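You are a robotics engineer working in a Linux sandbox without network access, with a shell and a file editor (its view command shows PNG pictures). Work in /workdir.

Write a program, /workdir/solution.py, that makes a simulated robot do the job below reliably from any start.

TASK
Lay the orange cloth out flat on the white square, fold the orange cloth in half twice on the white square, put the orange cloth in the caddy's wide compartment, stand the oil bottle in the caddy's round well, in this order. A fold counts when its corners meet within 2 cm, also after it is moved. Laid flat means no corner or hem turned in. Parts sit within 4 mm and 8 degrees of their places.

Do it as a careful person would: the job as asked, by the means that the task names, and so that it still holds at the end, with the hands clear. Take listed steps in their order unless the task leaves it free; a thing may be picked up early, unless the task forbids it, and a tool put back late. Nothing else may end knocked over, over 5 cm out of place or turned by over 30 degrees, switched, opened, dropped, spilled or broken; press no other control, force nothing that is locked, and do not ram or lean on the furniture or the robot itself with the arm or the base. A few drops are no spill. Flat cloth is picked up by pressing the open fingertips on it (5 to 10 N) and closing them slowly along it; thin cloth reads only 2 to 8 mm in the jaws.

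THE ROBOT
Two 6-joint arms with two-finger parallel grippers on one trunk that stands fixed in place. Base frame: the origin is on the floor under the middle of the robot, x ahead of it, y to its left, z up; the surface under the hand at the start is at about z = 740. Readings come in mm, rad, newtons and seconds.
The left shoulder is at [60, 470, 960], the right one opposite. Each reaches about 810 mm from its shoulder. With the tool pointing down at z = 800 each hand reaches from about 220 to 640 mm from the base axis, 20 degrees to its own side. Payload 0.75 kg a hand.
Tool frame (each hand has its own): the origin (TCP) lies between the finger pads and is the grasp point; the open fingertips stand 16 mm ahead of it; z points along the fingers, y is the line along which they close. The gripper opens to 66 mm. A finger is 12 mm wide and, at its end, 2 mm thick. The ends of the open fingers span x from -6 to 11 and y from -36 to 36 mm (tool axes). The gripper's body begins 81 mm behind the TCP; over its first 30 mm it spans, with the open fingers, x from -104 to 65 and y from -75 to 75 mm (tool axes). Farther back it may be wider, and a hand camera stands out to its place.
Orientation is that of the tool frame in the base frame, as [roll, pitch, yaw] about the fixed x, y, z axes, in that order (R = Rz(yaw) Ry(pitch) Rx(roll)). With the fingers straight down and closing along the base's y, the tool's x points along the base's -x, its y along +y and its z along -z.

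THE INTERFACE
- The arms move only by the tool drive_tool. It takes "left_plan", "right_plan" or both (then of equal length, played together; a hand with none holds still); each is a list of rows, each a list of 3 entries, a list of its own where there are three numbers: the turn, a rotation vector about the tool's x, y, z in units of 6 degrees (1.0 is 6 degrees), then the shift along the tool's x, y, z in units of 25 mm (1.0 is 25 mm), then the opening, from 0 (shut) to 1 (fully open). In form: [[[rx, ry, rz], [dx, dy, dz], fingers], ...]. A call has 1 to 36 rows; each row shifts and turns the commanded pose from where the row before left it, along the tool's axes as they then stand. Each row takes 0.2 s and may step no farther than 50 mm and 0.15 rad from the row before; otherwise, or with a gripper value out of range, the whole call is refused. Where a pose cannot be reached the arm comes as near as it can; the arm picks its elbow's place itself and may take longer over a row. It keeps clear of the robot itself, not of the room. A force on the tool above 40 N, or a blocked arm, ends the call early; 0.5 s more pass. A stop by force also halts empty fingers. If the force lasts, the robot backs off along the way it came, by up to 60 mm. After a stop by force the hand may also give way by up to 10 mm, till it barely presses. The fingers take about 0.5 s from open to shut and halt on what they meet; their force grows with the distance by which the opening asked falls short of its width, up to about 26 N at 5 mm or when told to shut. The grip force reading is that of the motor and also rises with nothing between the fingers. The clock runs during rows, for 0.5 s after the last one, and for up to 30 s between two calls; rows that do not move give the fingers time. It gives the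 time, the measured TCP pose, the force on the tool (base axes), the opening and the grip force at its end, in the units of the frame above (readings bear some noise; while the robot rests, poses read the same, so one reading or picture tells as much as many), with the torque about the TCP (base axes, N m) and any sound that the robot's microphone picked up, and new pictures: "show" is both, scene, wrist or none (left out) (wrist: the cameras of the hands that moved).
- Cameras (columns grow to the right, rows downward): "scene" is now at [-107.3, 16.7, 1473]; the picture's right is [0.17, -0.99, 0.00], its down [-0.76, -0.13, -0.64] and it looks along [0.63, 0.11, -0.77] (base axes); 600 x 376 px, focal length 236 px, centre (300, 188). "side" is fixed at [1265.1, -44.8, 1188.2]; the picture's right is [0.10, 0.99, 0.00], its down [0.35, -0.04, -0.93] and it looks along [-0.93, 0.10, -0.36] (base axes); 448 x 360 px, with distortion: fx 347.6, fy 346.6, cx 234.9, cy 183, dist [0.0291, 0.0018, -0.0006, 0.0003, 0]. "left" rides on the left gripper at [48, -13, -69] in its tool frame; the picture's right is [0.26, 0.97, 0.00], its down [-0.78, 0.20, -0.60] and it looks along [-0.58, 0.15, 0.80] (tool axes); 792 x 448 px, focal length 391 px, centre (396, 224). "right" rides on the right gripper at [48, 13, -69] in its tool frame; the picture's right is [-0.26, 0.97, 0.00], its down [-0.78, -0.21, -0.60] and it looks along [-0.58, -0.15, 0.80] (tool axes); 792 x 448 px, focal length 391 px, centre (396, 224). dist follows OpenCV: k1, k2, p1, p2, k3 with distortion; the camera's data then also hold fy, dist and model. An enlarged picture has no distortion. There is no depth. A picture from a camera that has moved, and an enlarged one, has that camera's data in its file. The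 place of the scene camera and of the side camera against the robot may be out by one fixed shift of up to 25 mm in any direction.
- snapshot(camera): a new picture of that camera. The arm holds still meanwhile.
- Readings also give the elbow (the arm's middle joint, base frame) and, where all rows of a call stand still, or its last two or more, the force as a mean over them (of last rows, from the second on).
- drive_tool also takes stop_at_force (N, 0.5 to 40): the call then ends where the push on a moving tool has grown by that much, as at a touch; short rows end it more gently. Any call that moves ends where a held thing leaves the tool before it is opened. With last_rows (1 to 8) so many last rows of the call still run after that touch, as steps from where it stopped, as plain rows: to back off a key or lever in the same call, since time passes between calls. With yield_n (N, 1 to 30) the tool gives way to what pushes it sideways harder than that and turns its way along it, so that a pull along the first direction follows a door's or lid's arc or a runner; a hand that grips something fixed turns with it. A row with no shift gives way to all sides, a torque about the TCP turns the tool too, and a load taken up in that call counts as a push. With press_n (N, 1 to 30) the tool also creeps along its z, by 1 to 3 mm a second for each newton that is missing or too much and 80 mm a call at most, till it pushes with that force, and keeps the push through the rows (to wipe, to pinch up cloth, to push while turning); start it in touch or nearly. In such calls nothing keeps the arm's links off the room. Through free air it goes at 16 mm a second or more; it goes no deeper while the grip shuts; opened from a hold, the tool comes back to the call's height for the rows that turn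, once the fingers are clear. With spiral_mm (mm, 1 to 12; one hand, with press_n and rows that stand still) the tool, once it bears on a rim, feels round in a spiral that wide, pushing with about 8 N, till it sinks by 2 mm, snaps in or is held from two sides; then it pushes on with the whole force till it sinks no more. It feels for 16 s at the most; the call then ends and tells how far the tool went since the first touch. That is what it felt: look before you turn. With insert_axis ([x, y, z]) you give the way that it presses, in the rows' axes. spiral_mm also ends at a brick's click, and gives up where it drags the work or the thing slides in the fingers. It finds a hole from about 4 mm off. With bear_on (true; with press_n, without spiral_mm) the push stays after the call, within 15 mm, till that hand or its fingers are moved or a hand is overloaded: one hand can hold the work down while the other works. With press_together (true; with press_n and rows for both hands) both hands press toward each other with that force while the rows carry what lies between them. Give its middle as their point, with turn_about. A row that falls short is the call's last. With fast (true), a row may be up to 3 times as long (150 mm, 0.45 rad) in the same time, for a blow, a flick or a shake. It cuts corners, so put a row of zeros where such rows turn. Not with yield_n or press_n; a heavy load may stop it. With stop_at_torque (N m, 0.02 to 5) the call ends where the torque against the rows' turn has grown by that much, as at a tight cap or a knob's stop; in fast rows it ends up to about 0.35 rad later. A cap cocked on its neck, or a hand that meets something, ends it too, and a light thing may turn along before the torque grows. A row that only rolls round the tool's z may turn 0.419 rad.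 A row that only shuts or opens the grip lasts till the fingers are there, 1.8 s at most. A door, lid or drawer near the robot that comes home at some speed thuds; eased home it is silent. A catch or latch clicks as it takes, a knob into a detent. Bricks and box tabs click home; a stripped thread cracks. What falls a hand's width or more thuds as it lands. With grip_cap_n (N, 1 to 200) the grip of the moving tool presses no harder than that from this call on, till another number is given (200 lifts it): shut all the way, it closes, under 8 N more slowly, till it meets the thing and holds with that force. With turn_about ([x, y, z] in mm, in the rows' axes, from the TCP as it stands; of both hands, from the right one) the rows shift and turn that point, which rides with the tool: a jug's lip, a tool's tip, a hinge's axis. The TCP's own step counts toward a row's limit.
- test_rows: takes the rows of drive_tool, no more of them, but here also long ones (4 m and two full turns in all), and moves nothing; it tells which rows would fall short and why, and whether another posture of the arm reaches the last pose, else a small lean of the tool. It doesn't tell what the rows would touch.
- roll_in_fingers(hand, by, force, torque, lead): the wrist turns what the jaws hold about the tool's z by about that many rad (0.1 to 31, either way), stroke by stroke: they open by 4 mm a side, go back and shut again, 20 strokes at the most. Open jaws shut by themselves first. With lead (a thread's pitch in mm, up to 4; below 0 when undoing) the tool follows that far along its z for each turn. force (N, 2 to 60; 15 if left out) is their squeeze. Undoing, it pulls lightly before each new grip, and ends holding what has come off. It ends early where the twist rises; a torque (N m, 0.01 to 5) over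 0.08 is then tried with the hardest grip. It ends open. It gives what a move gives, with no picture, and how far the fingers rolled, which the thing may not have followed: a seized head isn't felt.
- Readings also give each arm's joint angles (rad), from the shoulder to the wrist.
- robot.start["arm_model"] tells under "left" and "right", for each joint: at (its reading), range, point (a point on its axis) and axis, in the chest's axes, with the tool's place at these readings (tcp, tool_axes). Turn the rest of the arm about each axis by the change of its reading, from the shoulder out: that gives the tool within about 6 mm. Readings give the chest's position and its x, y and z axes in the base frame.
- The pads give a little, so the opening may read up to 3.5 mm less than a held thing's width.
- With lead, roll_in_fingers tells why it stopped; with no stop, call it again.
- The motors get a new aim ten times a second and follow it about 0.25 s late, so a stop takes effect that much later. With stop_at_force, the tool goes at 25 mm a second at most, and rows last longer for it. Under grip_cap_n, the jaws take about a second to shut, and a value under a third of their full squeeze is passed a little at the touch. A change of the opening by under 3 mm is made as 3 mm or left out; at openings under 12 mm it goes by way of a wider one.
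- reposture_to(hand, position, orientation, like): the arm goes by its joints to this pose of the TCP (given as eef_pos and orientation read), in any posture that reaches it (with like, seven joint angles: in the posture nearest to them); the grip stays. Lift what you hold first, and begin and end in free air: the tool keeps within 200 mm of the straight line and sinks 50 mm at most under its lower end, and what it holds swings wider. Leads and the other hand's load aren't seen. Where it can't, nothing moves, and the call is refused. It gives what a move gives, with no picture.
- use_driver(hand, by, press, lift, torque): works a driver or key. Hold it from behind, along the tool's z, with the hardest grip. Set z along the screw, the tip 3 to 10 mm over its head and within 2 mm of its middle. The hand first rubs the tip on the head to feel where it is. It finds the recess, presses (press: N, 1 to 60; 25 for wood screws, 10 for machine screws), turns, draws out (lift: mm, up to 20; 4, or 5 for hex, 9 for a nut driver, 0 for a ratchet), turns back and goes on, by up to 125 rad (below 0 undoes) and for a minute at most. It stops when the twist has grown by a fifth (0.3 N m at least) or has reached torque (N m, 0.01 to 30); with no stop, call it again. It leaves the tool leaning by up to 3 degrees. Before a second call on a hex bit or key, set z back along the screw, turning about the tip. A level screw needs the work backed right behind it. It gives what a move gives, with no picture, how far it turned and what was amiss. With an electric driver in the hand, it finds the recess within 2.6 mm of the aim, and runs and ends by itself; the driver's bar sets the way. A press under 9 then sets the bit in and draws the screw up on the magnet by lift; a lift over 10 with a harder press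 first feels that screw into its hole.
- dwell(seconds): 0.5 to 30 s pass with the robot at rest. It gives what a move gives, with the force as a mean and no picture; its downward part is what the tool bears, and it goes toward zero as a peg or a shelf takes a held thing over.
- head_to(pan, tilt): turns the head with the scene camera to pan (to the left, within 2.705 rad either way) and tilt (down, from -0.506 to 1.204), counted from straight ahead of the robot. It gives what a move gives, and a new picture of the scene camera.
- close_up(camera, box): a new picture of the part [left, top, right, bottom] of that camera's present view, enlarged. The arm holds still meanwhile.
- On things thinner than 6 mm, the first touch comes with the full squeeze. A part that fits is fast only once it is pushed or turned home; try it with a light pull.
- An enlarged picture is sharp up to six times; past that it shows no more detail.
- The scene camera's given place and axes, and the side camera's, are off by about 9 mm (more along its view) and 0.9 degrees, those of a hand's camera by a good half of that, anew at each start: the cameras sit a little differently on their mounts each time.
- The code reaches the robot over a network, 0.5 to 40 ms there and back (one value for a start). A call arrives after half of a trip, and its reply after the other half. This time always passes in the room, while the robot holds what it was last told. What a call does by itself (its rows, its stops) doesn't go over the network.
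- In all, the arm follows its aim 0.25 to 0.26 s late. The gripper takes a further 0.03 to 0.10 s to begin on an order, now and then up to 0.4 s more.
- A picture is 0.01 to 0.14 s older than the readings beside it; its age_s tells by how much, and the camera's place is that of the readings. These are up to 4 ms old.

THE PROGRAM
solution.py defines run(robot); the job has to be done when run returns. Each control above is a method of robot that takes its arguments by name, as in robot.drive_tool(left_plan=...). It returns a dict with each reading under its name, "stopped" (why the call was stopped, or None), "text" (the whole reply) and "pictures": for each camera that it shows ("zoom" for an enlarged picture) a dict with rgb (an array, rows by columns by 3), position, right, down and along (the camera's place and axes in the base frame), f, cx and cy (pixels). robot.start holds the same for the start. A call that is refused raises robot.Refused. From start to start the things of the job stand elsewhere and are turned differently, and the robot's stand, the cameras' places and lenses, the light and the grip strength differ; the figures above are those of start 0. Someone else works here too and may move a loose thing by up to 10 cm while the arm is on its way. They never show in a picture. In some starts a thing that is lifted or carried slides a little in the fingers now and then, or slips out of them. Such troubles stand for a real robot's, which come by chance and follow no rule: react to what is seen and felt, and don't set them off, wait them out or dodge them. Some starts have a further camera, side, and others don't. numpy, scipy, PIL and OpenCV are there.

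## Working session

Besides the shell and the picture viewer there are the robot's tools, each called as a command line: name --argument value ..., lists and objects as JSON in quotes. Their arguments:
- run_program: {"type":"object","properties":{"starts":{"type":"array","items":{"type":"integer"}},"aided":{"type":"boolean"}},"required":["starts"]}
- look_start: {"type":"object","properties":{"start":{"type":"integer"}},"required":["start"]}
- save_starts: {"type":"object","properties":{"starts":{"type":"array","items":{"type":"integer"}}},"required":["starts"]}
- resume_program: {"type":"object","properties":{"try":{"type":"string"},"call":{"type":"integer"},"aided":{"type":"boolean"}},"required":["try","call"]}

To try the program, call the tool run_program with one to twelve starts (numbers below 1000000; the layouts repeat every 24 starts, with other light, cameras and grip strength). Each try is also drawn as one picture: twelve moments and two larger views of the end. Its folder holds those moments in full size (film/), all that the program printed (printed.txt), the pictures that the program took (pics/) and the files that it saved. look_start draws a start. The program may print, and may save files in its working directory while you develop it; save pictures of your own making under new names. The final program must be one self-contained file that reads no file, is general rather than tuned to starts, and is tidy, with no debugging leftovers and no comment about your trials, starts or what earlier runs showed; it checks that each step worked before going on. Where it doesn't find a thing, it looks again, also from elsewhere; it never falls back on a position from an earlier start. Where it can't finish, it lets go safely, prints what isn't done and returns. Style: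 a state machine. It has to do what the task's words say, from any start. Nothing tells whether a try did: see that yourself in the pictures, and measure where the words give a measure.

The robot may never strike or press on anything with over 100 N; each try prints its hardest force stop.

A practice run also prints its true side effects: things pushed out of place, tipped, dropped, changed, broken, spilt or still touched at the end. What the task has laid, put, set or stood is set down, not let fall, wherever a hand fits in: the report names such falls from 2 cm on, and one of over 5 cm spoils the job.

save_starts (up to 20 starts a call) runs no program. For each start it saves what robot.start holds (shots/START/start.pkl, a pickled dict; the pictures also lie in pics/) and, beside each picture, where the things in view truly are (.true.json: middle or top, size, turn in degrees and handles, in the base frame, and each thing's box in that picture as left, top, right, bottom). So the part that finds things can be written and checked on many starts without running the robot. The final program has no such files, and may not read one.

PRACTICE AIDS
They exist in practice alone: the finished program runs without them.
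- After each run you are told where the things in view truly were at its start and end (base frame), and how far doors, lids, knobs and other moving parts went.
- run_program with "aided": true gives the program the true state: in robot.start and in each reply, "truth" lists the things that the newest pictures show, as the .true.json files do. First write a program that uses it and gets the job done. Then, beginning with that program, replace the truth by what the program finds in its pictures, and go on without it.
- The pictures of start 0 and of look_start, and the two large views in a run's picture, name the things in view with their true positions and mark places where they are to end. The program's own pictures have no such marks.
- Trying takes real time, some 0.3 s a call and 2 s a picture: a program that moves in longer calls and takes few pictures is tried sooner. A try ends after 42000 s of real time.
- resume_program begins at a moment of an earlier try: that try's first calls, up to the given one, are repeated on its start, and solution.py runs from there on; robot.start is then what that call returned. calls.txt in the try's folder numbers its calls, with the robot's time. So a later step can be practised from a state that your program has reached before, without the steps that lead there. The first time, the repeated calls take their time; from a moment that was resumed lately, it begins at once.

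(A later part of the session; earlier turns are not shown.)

```bash
cd /workdir && cat src/job_flat.py
```

```text
    # ------------------------------------------------------------ states that lay the cloth flat

    def survey(self):
        """Looks at the free cloth and picks the next step from how open it lies."""
        self.done = [False] * len(self.STEPS)
        self.park(wide=False)
        cloth = self.see_cloth()
        if cloth is None:
            return self.search_cloth
        sheet = Sheet(cloth)
        slack = 1.0 + 0.1 * np.clip(self.spent["lay"] - 4, 0, 4)
        turned_in = sheet.cuts > TURNED_IN * slack
        curl = {k: sheet.cuts[k] / CURLED[k] for k in NEAR}
        if self.lies_spread():
            rounds, before, self.cuts = self.spent["smooth"], self.cuts, sheet.cuts
            self.flaps = [k for k in range(4) if turned_in[k] and (rounds <= 1 or sheet.cuts[k] < before[k] - 3)
                          or rounds == 0 and (k in FAR or curl[k] > 1)]
            if self.flaps and self.spend("smooth", 4):
                return self.smooth_corners
        slack += 0.25 * np.clip(self.wear[list(FAR)].mean() - 1, 0, 1)  # one more lay would bring worn corners near
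        if not turned_in.any() and max(curl.values()) < slack ** 2 and self.lies_open(1.9):
            if self.lies_open(slack) and self.lies_on_square():
                self.done[0] = True
                return self.fold_once
            if self.spend("tug", 2):
                return self.tug
        if cloth.area > 0.58 * CLOTH ** 2 and self.spent["hem"] < (6 if cloth.area > 0.85 * CLOTH ** 2 else 3):
            return self.take_hem
        return self.take_tip

    def lies_spread(self):
        """Whether nothing but corners is turned in."""
        sheet = Sheet(self.cloth)
        return self.cloth.area > 0.93 * CLOTH ** 2 and sheet.fill > 0.94 and max(sheet.waviness) < 30

    def lies_open(self, slack):
        """Whether the outline is a full rectangle with straight sides."""
        sheet = Sheet(self.cloth)
        return (self.cloth.area > (1.02 - 0.035 * slack) * CLOTH ** 2 and sheet.fill > 1 - 0.015 * slack
                and max(sheet.waviness) < 9 * slack and abs(sheet.sides[0] - sheet.sides[2]) < 12 * slack)

    def lies_on_square(self):
        return np.abs(self.cloth.points - self.square).max() < SQUARE / 2 + 1 and abs(Sheet(self.cloth).yaw) < 0.13

    def flat_place(self):
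        """Where the open cloth is best laid: on the square, as near to the hands' common reach as that allows."""
        return self.square + np.clip([470.0, 0.0] - self.square, [-22, -18], [22, 18])

    def corner_pinches(self, sheet, pair, insets, opening):
        """For the left and the right corner of a pair, as far as insets names them and the hands reach them."""
        pinches = [Pinch(hand, sheet.corners[k] + insets[k] * sheet.inward[k], sheet.inward[k], opening, partner=sheet.corners[other])
                   for hand, k, other in zip(HANDS, pair, pair[::-1]) if k in insets]
        pinches = [pinch for pinch in pinches if self.on_table(pinch)]
        if pinches:
            self.park([hand for hand in HANDS if hand not in (pinch.hand for pinch in pinches)], wide=False)
        return pinches

    def smooth_corners(self):
        """A corner that has been pinched stays folded over until a finger has pressed it flat."""
        sheet = Sheet(self.cloth)
        insets = {k: max(-3.0, min(2 * sheet.gaps[k] - 42, sheet.gaps[k] - 4)) for k in self.flaps}
        for pair in (NEAR, FAR):
            pinches = self.corner_pinches(sheet, pair, insets, FULL_OPEN)
            if pinches:
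                self.handler.smooth(pinches)
        return self.survey

    def slide_to(self, place):
        """Two fingertips near the leading corners slide the open cloth to a place and pull it straight."""
        sheet = Sheet(self.cloth)
        ahead = 1.0 if place[0] > sheet.middle[0] else -1.0
        for behind, inside in ((32.0, 18.0), (45.0, 15.0), (60.0, 13.0), (80.0, 13.0), (110.0, 13.0)):
            strokes = {}
            for hand, index in zip(HANDS, FAR if ahead > 0 else NEAR):
                inset = np.array([ahead * behind, SIDE[hand] * inside])
                goal = place + np.array([ahead * np.mean(sheet.sides[::2]), SIDE[hand] * (sheet.sides[2 - int(ahead)] + 8)]) / 2
                strokes[hand] = (sheet.corners[index] - turned(inset, sheet.yaw), goal - inset)
            if self.handler.drag(strokes):
                return True
        return False

    def tug(self):
        return self.survey if self.slide_to(self.flat_place()) else self.take_hem

    def take_tip(self):
        """The right hand takes the likeliest corner and draws the cloth out by it."""
        self.park()
        cloth = self.see_cloth()
        if cloth is None:
            return self.search_cloth
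        tips = [(corner_odds(self.view, cloth, tip) + self.random.uniform(0.0, 0.3), tip) for tip in cloth.tips]
        tips += [(-9.0, Tip(point, unit(cloth.middle - point))) for point in cloth.points[::20]]
        choices = []
        for odds, tip in tips:
            pinch = Pinch.at_tip("right", tip, opening=30.0 + 8.0 * min(self.spent["miss"], 2))
            if self.on_table(pinch):
                again = any(norm(tip.place - spot) < 50 for spot in self.just_held)
                choices.append((odds - 0.5 * pinch.tilt - 2.0 * pinch.askew - 2.5 * again, pinch))
        self.just_held, self.spent["hem"] = [], 0
        if not choices:
            return self.fetch
        return self.draw_out(max(choices, key=lambda choice: choice[0])[1])

    def draw_out(self, pinch):
        start = np.array([max(335.0, self.square[0] - 225), min(self.square[1] + 240, 175.0)])
        if self.handler.pinch([pinch]) and self.handler.lay_kite(start, start + 540 * heading(-1.36)):
            self.spent["miss"] = self.spent["tail"] = self.spent["apex"] = 0
            return self.take_tail
        self.spent["miss"] += 1
        self.handler.let_go(["right"])
        return self.take_tip

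    def search_cloth(self):
        """Cloth that the scene camera doesn't show on the table is looked for in the caddy, and with the hands' cameras."""
        if not self.spend("search", 4):
            return None
        self.park()
        if self.see_cloth():
            return self.survey
        spots = covered_floor(self.see_caddy(), self.well, self.caddy_yaw) if self.find_caddy() else []
        if spots:
            return self.bring(Pinch("left", np.mean(spots, 0) - [0, 20], [0, 1], 40.0), 190.0)
        for hand, offset in (("left", (0, 100)), ("right", (-100, -250)), ("right", (100, -350))):
            self.cloth = orange_outline(self.look_down(hand, self.square + offset, 0.0, TABLE + 300, 0.55), self.square)
            self.park([hand])
            if self.cloth:
                return self.fetch
        return None

    def fetch(self):
        """Cloth with no tip in the right hand's reach is taken anywhere by its edge, with either hand."""
        cloth = self.cloth
        pinches = [Pinch(hand, point, cloth.middle - point, 40.0) for point in cloth.points[::10] for hand in HANDS]
        pinches = [pinch for pinch in pinches if self.on_table(pinch)]
        if not pinches or not self.spend("fetch", 4):
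            return None
        return self.bring(min(pinches, key=lambda pinch: pinch.tilt + pinch.askew + abs(pinch.middle[1]) / 500), 40.0)

    def bring(self, pinch, height):
        """Takes the cloth by this pinch to where both hands reach it."""
        if pinch.stance and self.handler.pinch([pinch]):
            self.arms.move({pinch.hand: [(raised(pinch.middle, TABLE + height),), (np.array([400.0, -60.0, TABLE + height]),)]})
        self.handler.let_go([pinch.hand])
        return self.take_tip

    def drop_anchor(self):
        self.just_held = [self.arms.pose("right")[0][:2]]
        self.handler.let_go(list(self.handler.held) or ["right"])
        return self.take_tip

    def take_tail(self):
        """The left hand takes the hem near the far end; stretched between the hands, the cloth hangs as a triangle."""
        cloth = self.see_cloth()
        if cloth is None:
            return self.drop_anchor
        anchor = self.arms.pose("right")[0][:2]
        reaches = np.linalg.norm(cloth.points - anchor, axis=1)
        index = int(np.argmax(reaches))
        tail, choices = cloth.points[index], []
        for way in (1, -1):
            steps = int(np.clip(cloth.edge_from(index, way)[2] - 26, 46, 80) / Outline.STEP)
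            before, spot, after = cloth.points[(index + way * steps + np.array([-9, 0, 9])) % len(reaches)]
            pinch = Pinch.along_hem("left", spot, way * (after - before), turned(after - before, np.pi / 2), 9.0, 36.0)
            spread = abs(cross2(unit(spot - tail), unit(anchor - tail)))
            if self.on_table(pinch) and spread > 0.4:
                choices.append((min(spread, 0.75) + steps / 100 - 0.2 * pinch.tilt, pinch))
        if not choices or reaches.max() < 352 - 14 * min(self.spent["short"], 3):
            self.spent["short"] += 1
            return self.drop_anchor
        if not self.handler.pinch([max(choices, key=lambda choice: choice[0])[1]]):
            self.handler.let_go(["left"])
            self.park(["left"])
            return self.take_tail if self.spend("tail", 3) else self.drop_anchor
        span = norm(self.arms.pose("left")[0][:2] - anchor) + 5
        start = np.array([max(275.0, self.square[0] - 275), min(self.square[1] + 185, 175.0) - span / 2])
        if not self.handler.lay(start, start + [335, 0], 240.0, span):
            self.handler.let_go(HANDS)
            return self.survey
        self.handler.let_go(["left"])
        return self.take_apex

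    def take_apex(self):
        """The triangle's apex is a neighbour of the held corner; by these two the cloth hangs open."""
        self.park(["left"], wide=False)
        cloth = self.see_cloth()
        if cloth is None or not self.handler.holds("right"):
            return self.drop_anchor
        anchor = self.arms.pose("right")[0][:2]
        apex = cloth.farthest(cloth.points @ heading(np.pi + 0.25))
        pinch = Pinch.at_tip("left", apex, anchor)
        if not (self.on_table(pinch) and 205 < norm(apex.place - anchor) < 335):
            return self.drop_anchor
        if not self.handler.pinch([pinch]):
            self.handler.let_go(["left"])
            return self.take_apex if self.spend("apex", 3) else self.drop_anchor
        self.wear = self.wear.mean() + np.array([1, 0, 0, 1])
        return self.lay_toward

    def take_hem(self):
        """Both hands take the two soundest neighbouring corners of the roughly spread cloth, to turn it over by them.

        What was tucked under then lies on top. Corners that have been held stay curled up a little. That does no harm
        at the far hem, which is folded inside, so the last lay is one away from the robot, by the near corners.
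        """
        sheet, choices = Sheet(self.cloth), []
        is_spread = self.lies_spread()
        tips = sheet.tips
        if is_spread:
            tips = [Tip(corner + gap * inward, inward) if cut > TURNED_IN else tip
                    for tip, corner, inward, gap, cut in zip(tips, sheet.corners, sheet.inward, sheet.gaps, sheet.cuts)]
        flaws = 6.0 * np.maximum(sheet.skews - 0.06, 0.0) + np.clip(sheet.cuts - TURNED_IN, 0.0, 9.0) / 3
        for pair, liking in ((NEAR, 0.7 * is_spread), (FAR, 0.0), ((2, 3), -0.4), ((0, 1), -0.4)):
            left, right = (tips[k] for k in pair)
            line = left.place - right.place
            pinches = [Pinch.at_tip("left", left, right.place), Pinch.at_tip("right", right, left.place)]
            clean = left.cornerness + right.cornerness
            if (all(map(self.on_table, pinches)) and 205 < norm(line) < 335 and unit(line)[1] > -0.25
                    and (clean > 1.2 or self.cloth.area > 0.75 * CLOTH ** 2)):
                again = sum(norm(tip.place - spot) < 60 for tip in (left, right) for spot in self.just_held)
                value = liking - flaws[list(pair)].sum() - max(280 - norm(line), 0) / 20 - sum(0.2 * p.tilt + p.askew for p in pinches)
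                wear = self.wear[[pair[1], (pair[0] + 2) % 4, (pair[1] + 2) % 4, pair[0]]] + [1, 0, 0, 1]
                value -= 0.3 * np.clip(wear[[0, 3] if pair == FAR else [1, 2]] - 1, 0, 2).sum()
                if not is_spread:
                    value += 0.3 * clean - 0.2 * again + self.random.uniform(0, 0.4)
                choices.append((value, pair, pinches, wear))
        if not choices:
            return self.take_tip
        self.spent["hem"] += 1
        _, pair, pinches, wear = max(choices, key=lambda choice: choice[0])
        if not self.handler.pinch(pinches):
            self.handler.let_go(HANDS)
            return self.survey
        self.wear = wear
        return self.lay_toward if pair == FAR else self.lay_away

    def held_span(self):
        """How far apart the hands have to be to stretch the hem between them."""
        span = norm(self.arms.pose("left")[0] - self.arms.pose("right")[0])
        return span + np.clip(276 - span, 3, 16)

    def farthest(self, reach):
        """How far ahead both hands get with the held hem, when each stays within this reach of its shoulder."""
        aside = SHOULDER["left"][1] + abs(self.flat_place()[1]) - self.held_span() / 2
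        return SHOULDER["left"][0] + np.sqrt(reach ** 2 - aside ** 2)

    def lay_toward(self):
        end = max(np.clip(self.square[0] - 155, 287.0, 315.0), self.square[0] - TABLE_FRONT + 35)
        return self.lay_open(min(end + 375, self.farthest(745.0)), end)

    def lay_away(self):
        nearest = max(STAND_FRONT + 30, self.square[0] - TABLE_FRONT - 20)
        end = min(max(self.flat_place()[0] + CLOTH / 2, nearest + 345), self.farthest(705.0))
        self.wear = self.wear[[1, 0, 3, 2]]
        return self.lay_open(max(end - 375, nearest), end)

    def lay_open(self, start, end):
        """Hung by two corners, the cloth falls open; it is laid down so that the free hem trails."""
        y = self.flat_place()[1]
        laid = self.handler.lay(np.array([start, y]), np.array([end, y]), 288.0, self.held_span(), by_corners=True)
        self.just_held = [self.arms.pose(hand)[0][:2] for hand in HANDS]
        if laid:
            self.handler.slip_off(HANDS)
        else:
            self.handler.let_go(HANDS)
        self.spent["lay"] += 1
        self.spent["tug"] = self.spent["smooth"] = 0
        return self.survey
```

```bash
cd /workdir && cat src/handling.py
```

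```text
# ---------------------------------------------------------------- handling cloth

PRESS = 9.0  # newtons
SCOOP_LEAN = 0.75
CREEP = 1.4 * UP  # a row that doesn't move at all would wait for the fingers


class Pinch:
    """Where a hand is to pinch: the outer finger's spot, the way from it to the inner finger, and the opening.

    The inner finger stays put while the jaws shut, unless the pinch is centred. Partner is the other hand's place,
    and thickness is what the jaws read at least when they have a good hold.
    """

    def __init__(self, hand, outer, inward, opening, centred=False, partner=None, stance=None, thickness=1.45):
        self.hand, self.opening, self.centred, self.thickness = hand, opening, centred, thickness
        self.middle = outer + unit(inward) * opening / 2
        outward = heading(radial(hand, self.middle))
        utmost = self.middle + outward * (6.0 + max(0.0, outward @ unit(inward)) * opening / 2 * (not centred))
        self.stance = stance or level_attitude(hand, raised(utmost, TABLE), bearing(inward) + np.pi / 2, partner)
        if self.middle[0] < STAND_FRONT + 7 + 0.1 * abs(self.middle[1] - SHOULDER[hand][1]):
            self.stance = None
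        if self.stance:
            self.yaw, self.tilt = self.stance
            self.axes = attitude(self.yaw, self.tilt)
            self.sign = np.sign(self.axes[:2, 1] @ inward)
            self.line = self.sign * self.axes[:2, 1]
            self.askew = abs(float(cross2(self.line, unit(inward))))

    @classmethod
    def at_tip(cls, hand, tip, partner=None, opening=30.0):
        """A small bite of a tip, along its middle line; a larger one would crease it for good."""
        return cls(hand, tip.place - 2.0 * tip.inward, tip.inward, opening, partner=partner)

    @classmethod
    def along_hem(cls, hand, place, along, inside, inset, opening, centred=False):
        """A pleat across a hem, with both fingers on the cloth even where the jaws can't be set parallel to it."""
        across = turned(unit(along), np.pi / 2)
        across *= np.sign(across @ inside)
        pinch = cls(hand, place - opening / 2 * unit(along) + inset * across, along, opening, centred)
        if pinch.stance:
            pinch.middle = pinch.middle + across * max(0.0, pinch.askew * opening / 2 - 2.0)
        return pinch

    def touch(self):
        """The tool's tip when the fingers touch down."""
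        pad = np.clip(2.5 + 20 * self.tilt, -4.0, 9.0)
        return raised(self.middle - pad * self.axes[:2, 0], touch_height(self.axes))

    def face_about(self):
        """The same pinch with the hand turned by half a turn."""
        self.yaw, self.tilt, self.sign = wrapped(self.yaw + np.pi), -self.tilt, -self.sign
        self.axes = attitude(self.yaw, self.tilt)

    def rolled(self, angle):
        """The axes with the outer finger raised by this angle."""
        return spin(angle * raised(turned(self.line, np.pi / 2), 0.0)) @ self.axes

    def widen(self, more):
        self.opening += more
        if not self.centred:
            self.middle = self.middle + self.line * (more / 2 + 3.0)


def leant(axes, toward, angle):
    """The axes with the fingers swung toward a level direction."""
    return spin(angle * np.cross(-UP, raised(unit(toward[:2]), 0.0))) @ axes


def leaning(hand, tip, yaw, toward, angle):
    """Axes that lean by up to this angle: less where the arm's reach would bring the gripper down to the table."""
    for part in np.linspace(1, 0, 11):
        axes = leant(attitude(yaw), toward, part * angle)
        if -within_reach(hand, tip, axes)[2, 2] > np.cos(0.87):
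            break
    return axes


def touch_height(axes):
    return TABLE + 0.5 + 9.0 * norm(axes[:2, 2])


class Handler:
    """The hands' moves with the cloth."""

    def __init__(self, arms):
        self.arms = arms
        self.held = {}

    def holds(self, *hands):
        return all(hand in self.held and 0.95 < self.arms.width(hand) < 14 for hand in hands)

    def hover(self, spots):
        """Steers the tips till they stand right above their spots. Gives the aims that this took."""
        aims = dict(spots)
        for _ in range(3):
            self.arms.move({hand: [(aim + 7 * UP,)] for hand, aim in aims.items()}, speed=60)
            off = {hand: raised(self.arms.pose(hand)[0] - spot, 0.0) for hand, spot in spots.items()}
            if max(map(norm, off.values())) < 0.9:
                break
            aims = {hand: aims[hand] - 0.8 * np.clip(off[hand], -6, 6) for hand in spots}
        return aims

    def press_on(self, spots):
        """From just above, sets each tip on its spot and presses. Gives the poses that keep up the push."""
        arms = self.arms
        arms.play({hand: [(spot + height * UP, arms.aim(hand)[1], arms.opening[hand], push)
                          for height, push in ((4.0, 0.0), (0.5, 0.0), (0.0, PRESS))] for hand, spot in spots.items()})
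        return {hand: (raised(spot, arms.pose(hand)[0][2] - 0.5), arms.aim(hand)[1]) for hand, spot in spots.items()}

    def shut_on(self, pinches):
        spots = {p.hand: p.touch() for p in pinches}
        poses, tracks = self.press_on(self.hover(spots) if pinches[0].centred else spots), {}
        for p in pinches:
            tip, axes = poses[p.hand]
            slide = 0.0 if p.centred else p.sign / 2
            tracks[p.hand] = [(tip + slide * (p.opening - width) * axes[:, 1] + CREEP * (0.5 - row % 2), axes, width, PRESS)
                              for row, width in enumerate((*np.linspace(p.opening, 13.0, 6)[1:], 0.0, 0.0), 1)]
            self.held[p.hand] = p
        self.arms.play(tracks)

    def pinch(self, pinches):
        """Presses the open fingertips on the cloth and shuts them. True if every hand then holds some.

        A small bite is tried by a short lift, and one that fails is taken again, wider.
        """
        arms = self.arms
        if not arms.move({p.hand: [(p.touch() + 80 * UP, p.axes, p.opening),
                                   (p.touch() + 40 * UP,), (p.touch() + 12 * UP,)] for p in pinches}):
            return False
        self.shut_on(pinches)
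        missed = [p for p in pinches if arms.width(p.hand) < p.thickness]
        doubtful = [p for p in pinches if p not in missed and not p.centred]
        if doubtful:
            arms.move({p.hand: [(arms.pose(p.hand)[0] + 35 * UP,)] for p in doubtful})
            missed += [p for p in doubtful if not self.holds(p.hand)]
        if missed:
            for p in missed:
                p.widen(10.0)
            arms.move({p.hand: [(arms.aim(p.hand)[0] + UP, None, 20.0), (arms.aim(p.hand)[0] + 2 * UP, None, p.opening),
                                (p.touch() + 24 * UP,), (p.touch() + 16 * UP,)] for p in missed})
            self.shut_on(missed)
        return self.holds(*(p.hand for p in pinches))

    def let_go(self, hands, sweep=(0.0, 0.0), floor=TABLE):
        """Opens the jaws close above the floor and lifts them; a sweep lays over the flap that stood in them."""
        arms, paths = self.arms, {}
        high = [hand for hand in hands if self.holds(hand) and arms.aim(hand)[0][2] > floor + 25]
        for nearer in (0.0, 0.2, 0.2) if high else ():
            places = {hand: arms.aim(hand)[0] + nearer * (SHOULDER[hand] - arms.aim(hand)[0]) for hand in high}
            if arms.move({hand: [(raised(place, floor + 18),)] for hand, place in places.items()}, speed=120):
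                break
        for hand in hands:
            tip = arms.aim(hand)[0]
            away = tip + raised(sweep, 0.0)
            paths[hand] = [(tip + CREEP, None, 16.0), (tip, None, 16.0 if any(sweep) else 36.0),
                           (tip + CREEP,), (away,), (away + 45 * UP,)]
            self.held.pop(hand, None)
        arms.move(paths, speed=110)

    def drag(self, strokes):
        """Presses the fingertips on the cloth and slides it: (from, to) for each hand. False if out of reach."""
        stances = {hand: level_attitude(hand, raised(max(ends, key=lambda p: norm(p - SHOULDER[hand][:2])), TABLE),
                                        radial(hand, ends[1]), strokes[OTHER[hand]][1]) for hand, ends in strokes.items()}
        if not all(stances.values()):
            return False
        arms = self.arms
        axes = {hand: attitude(*stance) for hand, stance in stances.items()}
        spots = {hand: raised(strokes[hand][0], touch_height(axes[hand])) for hand in strokes}
        if not arms.move({hand: [(spot + 70 * UP, axes[hand], 16.0), (spot + 12 * UP,)] for hand, spot in spots.items()}):
            return False
        poses = self.press_on(spots)
        lags = {hand: np.zeros(2) for hand in strokes}
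        longest = max(norm(end - start) for start, end in strokes.values())
        for share in (min(1.0, 14.0 / longest), min(1.0, 30.0 / longest), 1.0):
            places = {hand: start + share * (end - start) for hand, (start, end) in strokes.items()}
            if not arms.move({hand: [(raised(places[hand] - lags[hand], poses[hand][0][2]),)] for hand in strokes}, 70, PRESS):
                break
            lags = {hand: np.clip(arms.miss(hand)[:2], -12, 12) for hand in strokes}
        arms.move({hand: [(arms.aim(hand)[0] + 45 * UP,)] for hand in strokes}, speed=110)
        return True

    def stroke(self, pinches, steps):
        """The inner finger pins the cloth while the outer one goes through (opening, height above the cloth) steps."""
        arms = self.arms

        def pose(p, pin, width, lift):
            return pin + raised(-p.line * width / 2, lift / 2), p.rolled(lift / width), width

        pins = {p.hand: p.touch() + raised(p.line * p.opening / 2, 0.0) for p in pinches}
        starts = {p.hand: pose(p, pins[p.hand], *steps[0]) for p in pinches}
        if not arms.move({hand: [(tip + 70 * UP, axes, width), (tip + 35 * UP,), (tip + 12 * UP,)]
                          for hand, (tip, axes, width) in starts.items()}):
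            return
        pressed = self.press_on({hand: start[0] for hand, start in starts.items()})
        arms.play({p.hand: [(*pose(p, pins[p.hand] + pressed[p.hand][0] - starts[p.hand][0], *step), PRESS)
                            for step in steps[1:]] for p in pinches})
        arms.move({p.hand: [(arms.aim(p.hand)[0] + 50 * UP,)] for p in pinches}, speed=130)

    def smooth(self, pinches):
        """A pinch backward: the outer finger skims over the corner and unfolds what lies on top of it."""
        self.stroke(pinches, list(zip(np.linspace(13.0, FULL_OPEN, 9), np.linspace(2.6, 0.8, 9))))

    def slip_off(self, hands):
        """Opens the leaning jaws and draws them back off the cloth."""
        paths = {}
        for hand in hands:
            tip, axes = self.arms.aim(hand)
            paths[hand] = [(tip + CREEP, None, 16.0), (tip, None, 26.0), (tip - 25 * axes[:, 2], None, 30.0),
                           (tip - 40 * axes[:, 2] + 25 * UP,)]
            self.held.pop(hand, None)
        self.arms.move(paths, speed=110)

    @staticmethod
    def trail(length, travel, slack=20.0, last=6.0):
        """(distance, height) of a hand that lays hanging cloth down: level at first, so that its end trails."""
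        laid = min(25 + slack, 0.3 * length)
        return [(0.0, length + slack), (travel - length + laid - 10, length - laid), (travel - 25, last + 12), (travel, last)]

    def lay_kite(self, start, end):
        """Hangs the cloth from the right hand and draws it out on the table. True if the hand still holds it."""
        arms = self.arms
        tip, upright = arms.aim("right")[0], attitude(bearing(end - start) + np.pi / 2)
        arms.move({"right": [(raised(tip[:2] + 25 * self.held["right"].line, TABLE + 90),)]})
        if self.holds("right"):
            arms.move({"right": [(raised((tip[:2] + start) / 2, TABLE + 380), upright), (raised(start, TABLE + 445), upright)]})
            self.put_down({"right": [(raised(start + gone * unit(end - start), TABLE + height), upright)
                                     for gone, height in self.trail(392.0, norm(end - start), 32.0, 14.0)]})
        return self.holds("right")

    def put_down(self, paths, speed=200.0):
        """Moves hands that hold the cloth low; a wrist that went the long way round would wring it."""
        self.arms.move(paths, speed=speed, go_round=False)

    def lay(self, start, end, length, span, ease=16.0, by_corners=False):
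        """Both hands lift the cloth till it hangs by this length, stretch it across the way and lay it from start to end.

        Jaws that hold corners turn with them, which keeps the hem between them from rolling over, and end leaning.
        True if both hands still hold the cloth.
        """
        arms = self.arms
        tips = {hand: arms.pose(hand)[0][:2] for hand in HANDS}
        middle, line = (tips["left"] + tips["right"]) / 2, tips["left"] - tips["right"]
        turn = wrapped(np.pi / 2 - bearing(line))
        yaws = {hand: radial(hand, tips[hand]) + wrapped(bearing(arms.aim(hand)[1][:2, 1]) - np.pi / 2 - radial(hand, tips[hand]))
                for hand in HANDS}
        way = np.sign(end[0] - start[0])
        twists = {hand: by_corners * (0.7 * way * SIDE[hand] - wrapped(yaws[hand] - bearing(line), np.pi)) for hand in HANDS}

        def waypoint(hand, place, height, share, width, twisted=0.0):
            half = SIDE[hand] * width / 2 * heading(bearing(line) + share * turn)
            tip = raised(place + half, TABLE + height)
            yaw = yaws[hand] + share * turn + twisted * twists[hand]
            yaw = np.clip(yaw, radial(hand, tip) - 2.6, radial(hand, tip) + 2.6)
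            return tip, attitude(yaw, lean_from(place - half, tip, yaw))

        arms.move({hand: [(raised(tips[hand] - SIDE[hand] * ease / 2 * unit(line), TABLE + 45),)] for hand in HANDS})
        if not self.holds(*HANDS):
            return False
        lift, down = {}, {}
        for hand in HANDS:
            lift[hand] = [waypoint(hand, middle + share * (start - middle), np.interp(share, [0.0, 0.8], [90.0, length + 35]),
                                   share, norm(line) - ease, share / 2) for share in np.linspace(0, 1, 6)]
            lift[hand].append(waypoint(hand, start, length + 35, 1.0, span, 0.5))
            down[hand] = [waypoint(hand, start + gone * unit(end - start), height, 1.0, span, twisted)
                          for (gone, height), twisted in zip(self.trail(length, norm(end - start)), (0.5, 0.7, 1.0, 1.0))]
            tip, axes = down[hand][-1]
            yaw = bearing(axes[:2, 1]) - np.pi / 2
            if by_corners:
                inward = heading(-SIDE[hand] * (2.0 if way > 0 else 0.6))
                ends = [tip + raised([-way * back, 0], up) for (tip, _), back, up in zip(down[hand][-2:], (35, 14), (55, 26))]
                down[hand][-2:] = [(tip, leaning(hand, tip, yaw, inward, lean)) for tip, lean in zip(ends, (0.6, 0.8))]
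                continue
            stance = extension(hand, tip, axes) > WRIST_REACH and level_attitude(hand, raised(tip, TABLE), yaw)
            if stance:
                axes = attitude(*stance) @ spin(np.pi * UP * (abs(wrapped(stance[0] - yaw)) > np.pi / 2))
            down[hand][-2:] = [(tip + 9 * norm(axes[:2, 2]) * UP, axes) for tip, _ in down[hand][-2:]]
        arms.move(lift)
        self.put_down(down)
        return self.holds(*HANDS)

    def fan(self, target):
        """The left hand carries its end of a strip's spine over to the other end, and lets go there.

        It first peels the strip back along the diagonal, then circles the spine's middle, so the flap is never slack.
        Held high, the flap doesn't drag the lower half along. At last the fingers lean toward the flap, so that its
        two layers lie as they will once they are free.
        """
        arms = self.arms
        start = arms.pose("left")[0][:2]
        along = unit(target - start)
        across = turned(along, np.pi / 2)
        pivot = (start + target) / 2 - 17 * across
        yaw = wrapped(bearing(arms.aim("left")[1][:2, 1]) - np.pi / 2)

        def mirrored(angle, height, share=1.0, lean=0.0):
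            normal = turned(along, angle)
            place = start + 2 * share * normal * ((pivot - start) @ normal)
            tip = raised(place - (share == 1) * unit(place - pivot) * max(height - 35, 0) ** 1.5 / 14, TABLE + height)
            return tip, leaning("left", tip, yaw - share * (np.pi - 2 * angle), turned(across, 2 * angle), lean)

        peel = [mirrored(np.pi / 4, height, share) for share, height in ((0.15, 35.0), (0.5, 75.0), (1.0, 55.0))]
        circle = [mirrored(angle, np.interp(angle, [0.0, 0.05, 0.55, np.pi / 4], [15.0, 65.0, 65.0, 55.0]),
                           lean=np.interp(angle, [np.pi / 8, np.pi / 4], [0.7, 0.0]))
                  for angle in (*np.linspace(np.pi / 4, 0, 9)[1:-1], 0.05, 0.0)]
        arms.move({"left": peel + circle}, speed=110)
        self.slip_off(["left"])

    def scoop(self, place, inward, depth, rise):
        """The left hand leans till its lower finger slides under a fold, and shuts on the fold.

        That finger lifts the fold by rise, and on to the other one; an upper finger that came down would drag the top
        layer back. The smaller the rise, the surer is the hold.
        """
        arms, opening = self.arms, min(36.0 + 1.25 * rise, 46.0)
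        axes = leant(attitude(bearing(inward) + np.pi / 2), inward, SCOOP_LEAN)
        axes = within_reach("left", raised(place, TABLE + 12), axes)
        to_middle = axes[:, 1] * np.sign(axes[2, 1]) * opening / 2

        def tip(gone, height):
            return raised(place + gone * inward, TABLE + 1.6 + height) + to_middle

        if not arms.move({"left": [(tip(-30, 110), axes, opening), (tip(-30, 70),), (tip(-22, 25),), (tip(-18, 10),)]}):
            return
        level = (self.press_on({"left": tip(-16, 0)})["left"][0] - tip(-16, 0))[2] + 1.0
        arms.move({"left": [(tip(-16, level + 0.5),), (tip(depth, level),)]}, speed=45)
        gone, level = depth + 0.4 * rise, level + rise
        arms.move({"left": [(tip(gone, level),)]}, speed=45)
        travels = (opening - 5) * np.array([0.16, 0.32, 0.48, 0.64, 0.8, 1.0, 1.0])
        arms.play({"left": [(tip(gone + 0.34 * travel, level + 0.3 * travel) + CREEP * (row % 2), axes,
                             (opening - travel) * (row < 6), 0.0) for row, travel in enumerate(travels, 1)]})
        self.held["left"] = None
```

```bash
cd /workdir && mkdir -p old/v15 && cp src/{base,vision,cloth,things,handling,grip,job_look,job_flat,job_fold,job_bottle,main}.py old/v15/ && cat src/cloth.py && cat an83.py
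```

```text
# ---------------------------------------------------------------- the cloth's outline

def fitted_line(points):
    direction, point = cv2.fitLine(points.astype(np.float32), cv2.DIST_HUBER, 2, 0.01, 0.01).reshape(2, 2).astype(float)
    return point, direction


def crossing(first, second, least=0.5):
    """Where two lines (point, direction) cross, or None if they are nearly parallel."""
    (p, a), (q, b) = first, second
    return p + a * cross2(q - p, b) / cross2(a, b) if abs(cross2(a, b)) > least else None


class Outline:
    """The cloth's silhouette on the table, counter-clockwise in steps of 2 mm, with its tips."""

    STEP = 2.0

    def __init__(self, points):
        if np.sum(cross2(points, np.roll(points, -1, 0))) < 0:
            points = points[::-1]
        closed = np.vstack([points, points[:1]])
        run = np.concatenate([[0], np.cumsum(np.linalg.norm(np.diff(closed, axis=0), axis=1))])
        marks = np.arange(0, run[-1], self.STEP)
        self.points = np.column_stack([np.interp(marks, run, closed[:, k]) for k in (0, 1)])
        self.contour = self.points.astype(np.float32)
        moments = cv2.moments(self.contour)
        self.area = moments["m00"]
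        self.middle = np.array([moments["m10"], moments["m01"]]) / max(self.area, 1.0)
        self.tips = self.find_tips()

    def depth(self, point):
        """How far inside the outline a point lies."""
        return cv2.pointPolygonTest(self.contour, (float(point[0]), float(point[1])), True)

    def edge_from(self, index, way):
        """A point on the edge that leaves this place, the edge's direction and how far it runs straight."""
        ahead = self.points[(index + way * np.arange(min(170, len(self.points) // 2))) % len(self.points)]
        run = 10
        while run < len(ahead) - 1:
            chord = unit(ahead[run + 1] - ahead[2])
            if np.abs(cross2(ahead[2:run + 1] - ahead[2], chord)).max() > 2.5 + 0.02 * run:
                break
            run += 1
        part = ahead[3:int(np.clip(0.7 * run, 10, 25))]
        direction = np.linalg.svd(part - part.mean(0))[2][0]
        return part.mean(0), direction * np.sign(direction @ (part[-1] - part[0])), run * self.STEP

    def find_tips(self):
        if len(self.points) < 60:
            return []
        before, after = self.points - np.roll(self.points, 8, 0), np.roll(self.points, -8, 0) - self.points
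        bend = np.arctan2(cross2(before, after), np.sum(before * after, 1))
        bend = ndimage.gaussian_filter1d(bend, 1.0, mode="wrap")
        tips = []
        for index in np.flatnonzero((bend == ndimage.maximum_filter1d(bend, 13, mode="wrap")) & (bend > 0.4)):
            (p, a, run_a), (q, b, run_b) = self.edge_from(index, 1), self.edge_from(index, -1)
            angle = np.arctan2(cross2(a, b), a @ b) % (2 * np.pi)
            place = self.points[index]
            if 0.3 < angle < 2.6:
                meeting = p + a * cross2(q - p, b) / cross2(a, b)
                place = place + (meeting - place) * min(1.0, 4.0 / (norm(meeting - place) + 1e-9))
                tips.append(Tip(place, turned(a, angle / 2), angle, (run_a, run_b), norm(meeting - self.points[index])))
        return tips

    def corner_near(self, place):
        """Where the edges beside a corner would meet if nothing were turned in."""
        index = int(np.argmin(np.linalg.norm(self.points - place, axis=1)))
        corner = crossing(*(fitted_line(self.points[(index + way * np.arange(15, 45)) % len(self.points)]) for way in (1, -1)))
        return corner if corner is not None and norm(corner - place) < 25 else place

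    def cut_at(self, corner, inward):
        """How deep a corner is cut off: by the gap to where it should be, and by how blunt it is."""
        near = self.points[np.linalg.norm(self.points - corner, axis=1) < 90] - corner
        if len(near) < 5:
            return 90.0, 90.0
        along, across = near @ inward, cross2(inward, near)
        return along.min(), np.ptp(across[along < along.min() + 7]) / 2 - 6

    def farthest(self, scores):
        """The tip at the point with the highest score, or a blunt stand-in for one."""
        place = self.points[np.argmax(scores)]
        near = [tip for tip in self.tips if norm(tip.place - place) < 14]
        return max(near, key=lambda tip: tip.cornerness) if near else Tip(place, unit(self.middle - place))


class Sheet:
    """An outline taken as four-sided. Corners run near right, far right, far left, near left."""

    def __init__(self, outline):
        points = outline.points
        box = cv2.boxPoints(cv2.minAreaRect(outline.contour))
        yaw = wrapped(bearing(box[1] - box[0]), np.pi / 2)
        scores = [points @ heading(yaw + (k - 1.5) * np.pi / 2) for k in range(4)]
        self.tips = [outline.farthest(score) for score in scores]
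        ends = [int(np.argmax(score)) for score in scores]
        lines, self.waviness = [], []
        for first, last in zip(ends, ends[1:] + ends[:1]):
            side = np.roll(points, -first, 0)[:max((last - first) % len(points), 6)]
            side = side[len(side) // 6:-(len(side) // 6)]
            lines.append(fitted_line(side))
            self.waviness.append(float(np.abs(cross2(side - lines[-1][0], lines[-1][1])).max()))
        frame = [crossing(line, before) for line, before in zip(lines, lines[-1:] + lines[:-1])]
        frame = np.array([points[end] if corner is None else corner for corner, end in zip(frame, ends)])
        self.fill = outline.area / max(cv2.contourArea(frame.astype(np.float32)), 1.0)
        self.corners = np.array([outline.corner_near(corner) for corner in frame])
        edges = np.roll(self.corners, -1, 0) - self.corners
        self.sides = np.linalg.norm(edges, axis=1)
        self.inward = [unit(unit(ahead) - unit(behind)) for ahead, behind in zip(edges, np.roll(edges, 1, 0))]
        self.skews = np.abs(np.sum(edges * np.roll(edges, 1, 0), 1)) / (self.sides * np.roll(self.sides, 1) + 1e-9)
        self.gaps, bluntness = np.array([outline.cut_at(*pair) for pair in zip(self.corners, self.inward)]).T
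        self.cuts = np.maximum(bluntness, self.gaps - 3.5)
        self.middle = self.corners.mean(0)
        self.yaw = bearing(edges[0] - edges[2] + turned(edges[1] - edges[3], -np.pi / 2))


class Tip:
    """A convex bend of the outline."""

    def __init__(self, place, inward, angle=2.4, runs=(0, 0), bluntness=10.0):
        self.place, self.inward, self.angle = place, inward, angle
        # Where a fold crosses a hem the outline is obtuse, so a sharper tip is likely one of the cloth's corners.
        self.cornerness = float(np.interp(np.degrees(angle), [20, 45, 80, 96, 110], [0.5, 0.75, 1.0, 1.0, 0.05])
                                * np.interp(min(runs), [20, 45], [0.6, 1.0])
                                * np.interp(bluntness * np.sin(angle / 2), [3, 10], [1.0, 0.5]))


def corner_odds(view, outline, tip):
    """The log odds that a tip of crumpled cloth is a corner: it is sharp, sticks out and lies too flat to cast a shadow.

    Tips on the far side are often just the crests of folds.
    """
    light = np.log(view.rgb[..., 0] + 6)
    beside = np.array([tip.place + run * turned(tip.inward, way * tip.angle / 2) + 3.5 * turned(tip.inward, way * (tip.angle + np.pi) / 2)
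                       for run in range(2, 26, 2) for way in (1, -1)])
    close, clear = (sample(light, view.project(raised(points, TABLE)))
                    for points in (beside, beside + 1.2 * (beside - tip.place - 10 * tip.inward)))
    shadow = np.clip(np.median(clear) - np.percentile(close, 20), 0.0, 0.6)
    prominence = norm(tip.place - outline.middle) / np.linalg.norm(outline.points - outline.middle, axis=1).max()
    return (1.75 * prominence + tip.inward @ [1.6, -1.0] - 5.7 * max(tip.angle - 1.66, 0.0)
            + 0.57 * outline.depth(tip.place) - 3.2 * shadow)


def orange_outline(view, square, z=TABLE + 1.5, left_limit=SQUARE / 2 + 28):
    """The largest orange patch on the table to the right of the caddy, or None."""
    rgb = cv2.GaussianBlur(view.rgb, (0, 0), 0.7)
    pixels = np.stack(np.indices(rgb.shape[:2])[::-1], -1)
    offset = view.on_plane(pixels, z) - square
    table = (offset[..., 0] > -TABLE_FRONT - 12) & (offset[..., 0] < 380) & (offset[..., 1] > -TABLE_RIGHT - 5) & (offset[..., 1] < left_limit)
    logs = np.log(rgb + 6)
    red, yellow, light = logs[..., 0] - logs[..., 1], logs[..., 0] - logs[..., 2], logs[..., 0]
    from_square = np.abs(offset).max(-1) - SQUARE / 2
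    bare = table & (from_square > 10) & view.clear_of_stand(pixels)
    if bare.sum() < 500:
        return None
    bare &= np.abs(yellow - np.percentile(yellow[bare], 35)) < 0.12
    red, yellow, light = (value - np.median(value[bare]) for value in (red, yellow, light))
    orange = np.maximum(red / 0.075, yellow / 0.26)
    core = table & (orange > 1.3) & (light > -0.3)
    if core.sum() < 100:
        return None
    shadow = np.interp(-light, [0.15, 0.5, 1.0], [0.0, 1.8, 4.0])
    level = np.median(orange[core])
    mask = table & (orange > np.where(from_square < -2, 0.12 * level - 0.3 + 0.5 * shadow, min(1.0, 0.38 * level) + shadow))
    mask = cv2.morphologyEx(mask.astype(np.uint8), cv2.MORPH_CLOSE, np.ones((3, 3)))
    labels, count = ndimage.label(cv2.morphologyEx(mask, cv2.MORPH_OPEN, np.ones((2, 2)), anchor=(0, 0)))
    if not count:
        return None
    patch = labels == 1 + np.argmax(np.bincount(labels[core], minlength=count + 1)[1:])
    patch = (ndimage.binary_dilation(patch, iterations=2) & (mask > 0)).astype(np.uint8)
    patch = cv2.morphologyEx(patch, cv2.MORPH_CLOSE, cv2.getStructuringElement(cv2.MORPH_ELLIPSE, (13, 13)))
    contour = max(cv2.findContours(patch, cv2.RETR_EXTERNAL, cv2.CHAIN_APPROX_NONE)[0], key=len)
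    points = view.on_plane(ndimage.gaussian_filter1d(contour[:, 0].astype(float), 1.0, axis=0, mode="wrap"), z)
    if len(points) < 60:
        return None
    outline = Outline(points)
    return outline if outline.area > 0.08 * CLOTH ** 2 else None


def corner_spread(view, corner, yaw):
    """How far apart the corners of a folded cloth look from its open side, where each hem shows as a dark line.

    The outermost corners come from the silhouette, the top one from the end of the innermost line.
    """
    step = 0.25
    grid = np.stack(np.meshgrid(np.arange(-30, 45, step), np.arange(-30, 60, step), indexing="ij"), -1)
    pixels = view.project(raised(corner + turned(grid * [-1, 1], yaw), TABLE + 4))
    rgb = np.stack([sample(channel, pixels) for channel in cv2.split(cv2.GaussianBlur(view.rgb, (0, 0), 1.2))], -1)
    warm = warmth(rgb)
    white, orange = np.median(warm[:40, 40:]), np.median(warm[200:, 240:])
    cloth = ndimage.binary_opening(warm > white + 0.4 * (orange - white), iterations=2) & view.inside(pixels)
    labels, count = ndimage.label(ndimage.binary_closing(np.pad(cloth, 8, "edge"), iterations=6)[8:-8, 8:-8])
    if orange < white + 0.1 or not count:
        return None
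    cloth = labels == 1 + np.argmax(np.bincount(labels.ravel())[1:])
    points = [grid[cloth][np.argmin(grid[cloth] @ heading(angle))] for angle in (0.3, np.pi / 2 - 0.3)]
    light = ndimage.gaussian_filter(np.log(rgb.sum(-1) + 30), (2.0, 1.0))
    labels, _ = ndimage.label((ndimage.correlate1d(light, [-1, 0, 0, 0, 1], 1) > 0.17) & cloth)
    lines = [grid[box][labels[box] == index] for index, box in enumerate(ndimage.find_objects(labels), 1)]
    lines = [line for line in lines if np.ptp(line[:, 0]) > 7 and line[0, 0] < points[0][0] + 25]
    if lines:
        points.append(max((line[line[:, 0] < line[0, 0] + 3].max(0) - [3, 0] for line in lines), key=lambda end: end[1]))
    return max(norm(a - b) for a in points for b in points)
from lib import *
K=pickle.load(open('flats.pkl','rb'))
def ends(pts,cs,a,b,pc):
    out=[]
    for k,other,side in ((0,3,1),(1,2,0),(2,1,3),(3,0,2)):
        hem=unit(cs[other]-cs[k]); ahead=turned(hem,np.pi/2); ahead*=np.sign(ahead[0]); rel=pts-cs[k]; u,w=rel@hem,rel@ahead
        m=(u>a)&(u<b)&(abs(w)<25); out.append(cs[k]+np.percentile(w[m],pc)*ahead)
    return np.array(out)
def report(name,f):
    E=[];Z=[]
    for n,pts,cs,C,h in K:
        c=f(pts,cs); z=C[:,2]-741; T=C[:,0]+np.array([-1,1,1,-1])*np.minimum(z,14)**2/56; E.append(c[:,0]-T); Z.append(z)
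    E=np.array(E);Z=np.array(Z); rs=lambda e:'%4.1f/%.1f'%(np.median(e),e.std())
    mid=np.r_[(E[:,0]+E[:,1])/2,(E[:,2]+E[:,3])/2]; zz=np.r_[Z[:,:2].max(1),Z[:,2:].max(1)]
    N,F=E[:,[0,3]],E[:,[1,2]]; ZN,ZF=Z[:,[0,3]],Z[:,[1,2]]
    print('%-14s near flat %s up %s far flat %s up %s mid flat %s all %s  out %.2f'%(name,rs(N[ZN<3]),rs(N[ZN>=3]),rs(F[ZF<3]),rs(F[(ZF>=3)&(ZF<14)]),rs(mid[zz<5]),rs(mid[zz<14]),(abs(mid[zz<14]-np.median(mid))>2.5).mean()))
if __name__=='__main__':
  report('old',lambda p,c:c)
  for a,b in ((5,25),(5,45),(5,70),(5,110),(12,70)):
    for pc in (3,15,35): report(str((a,b,pc)),lambda p,c:ends(p,c,a,b,pc))
```

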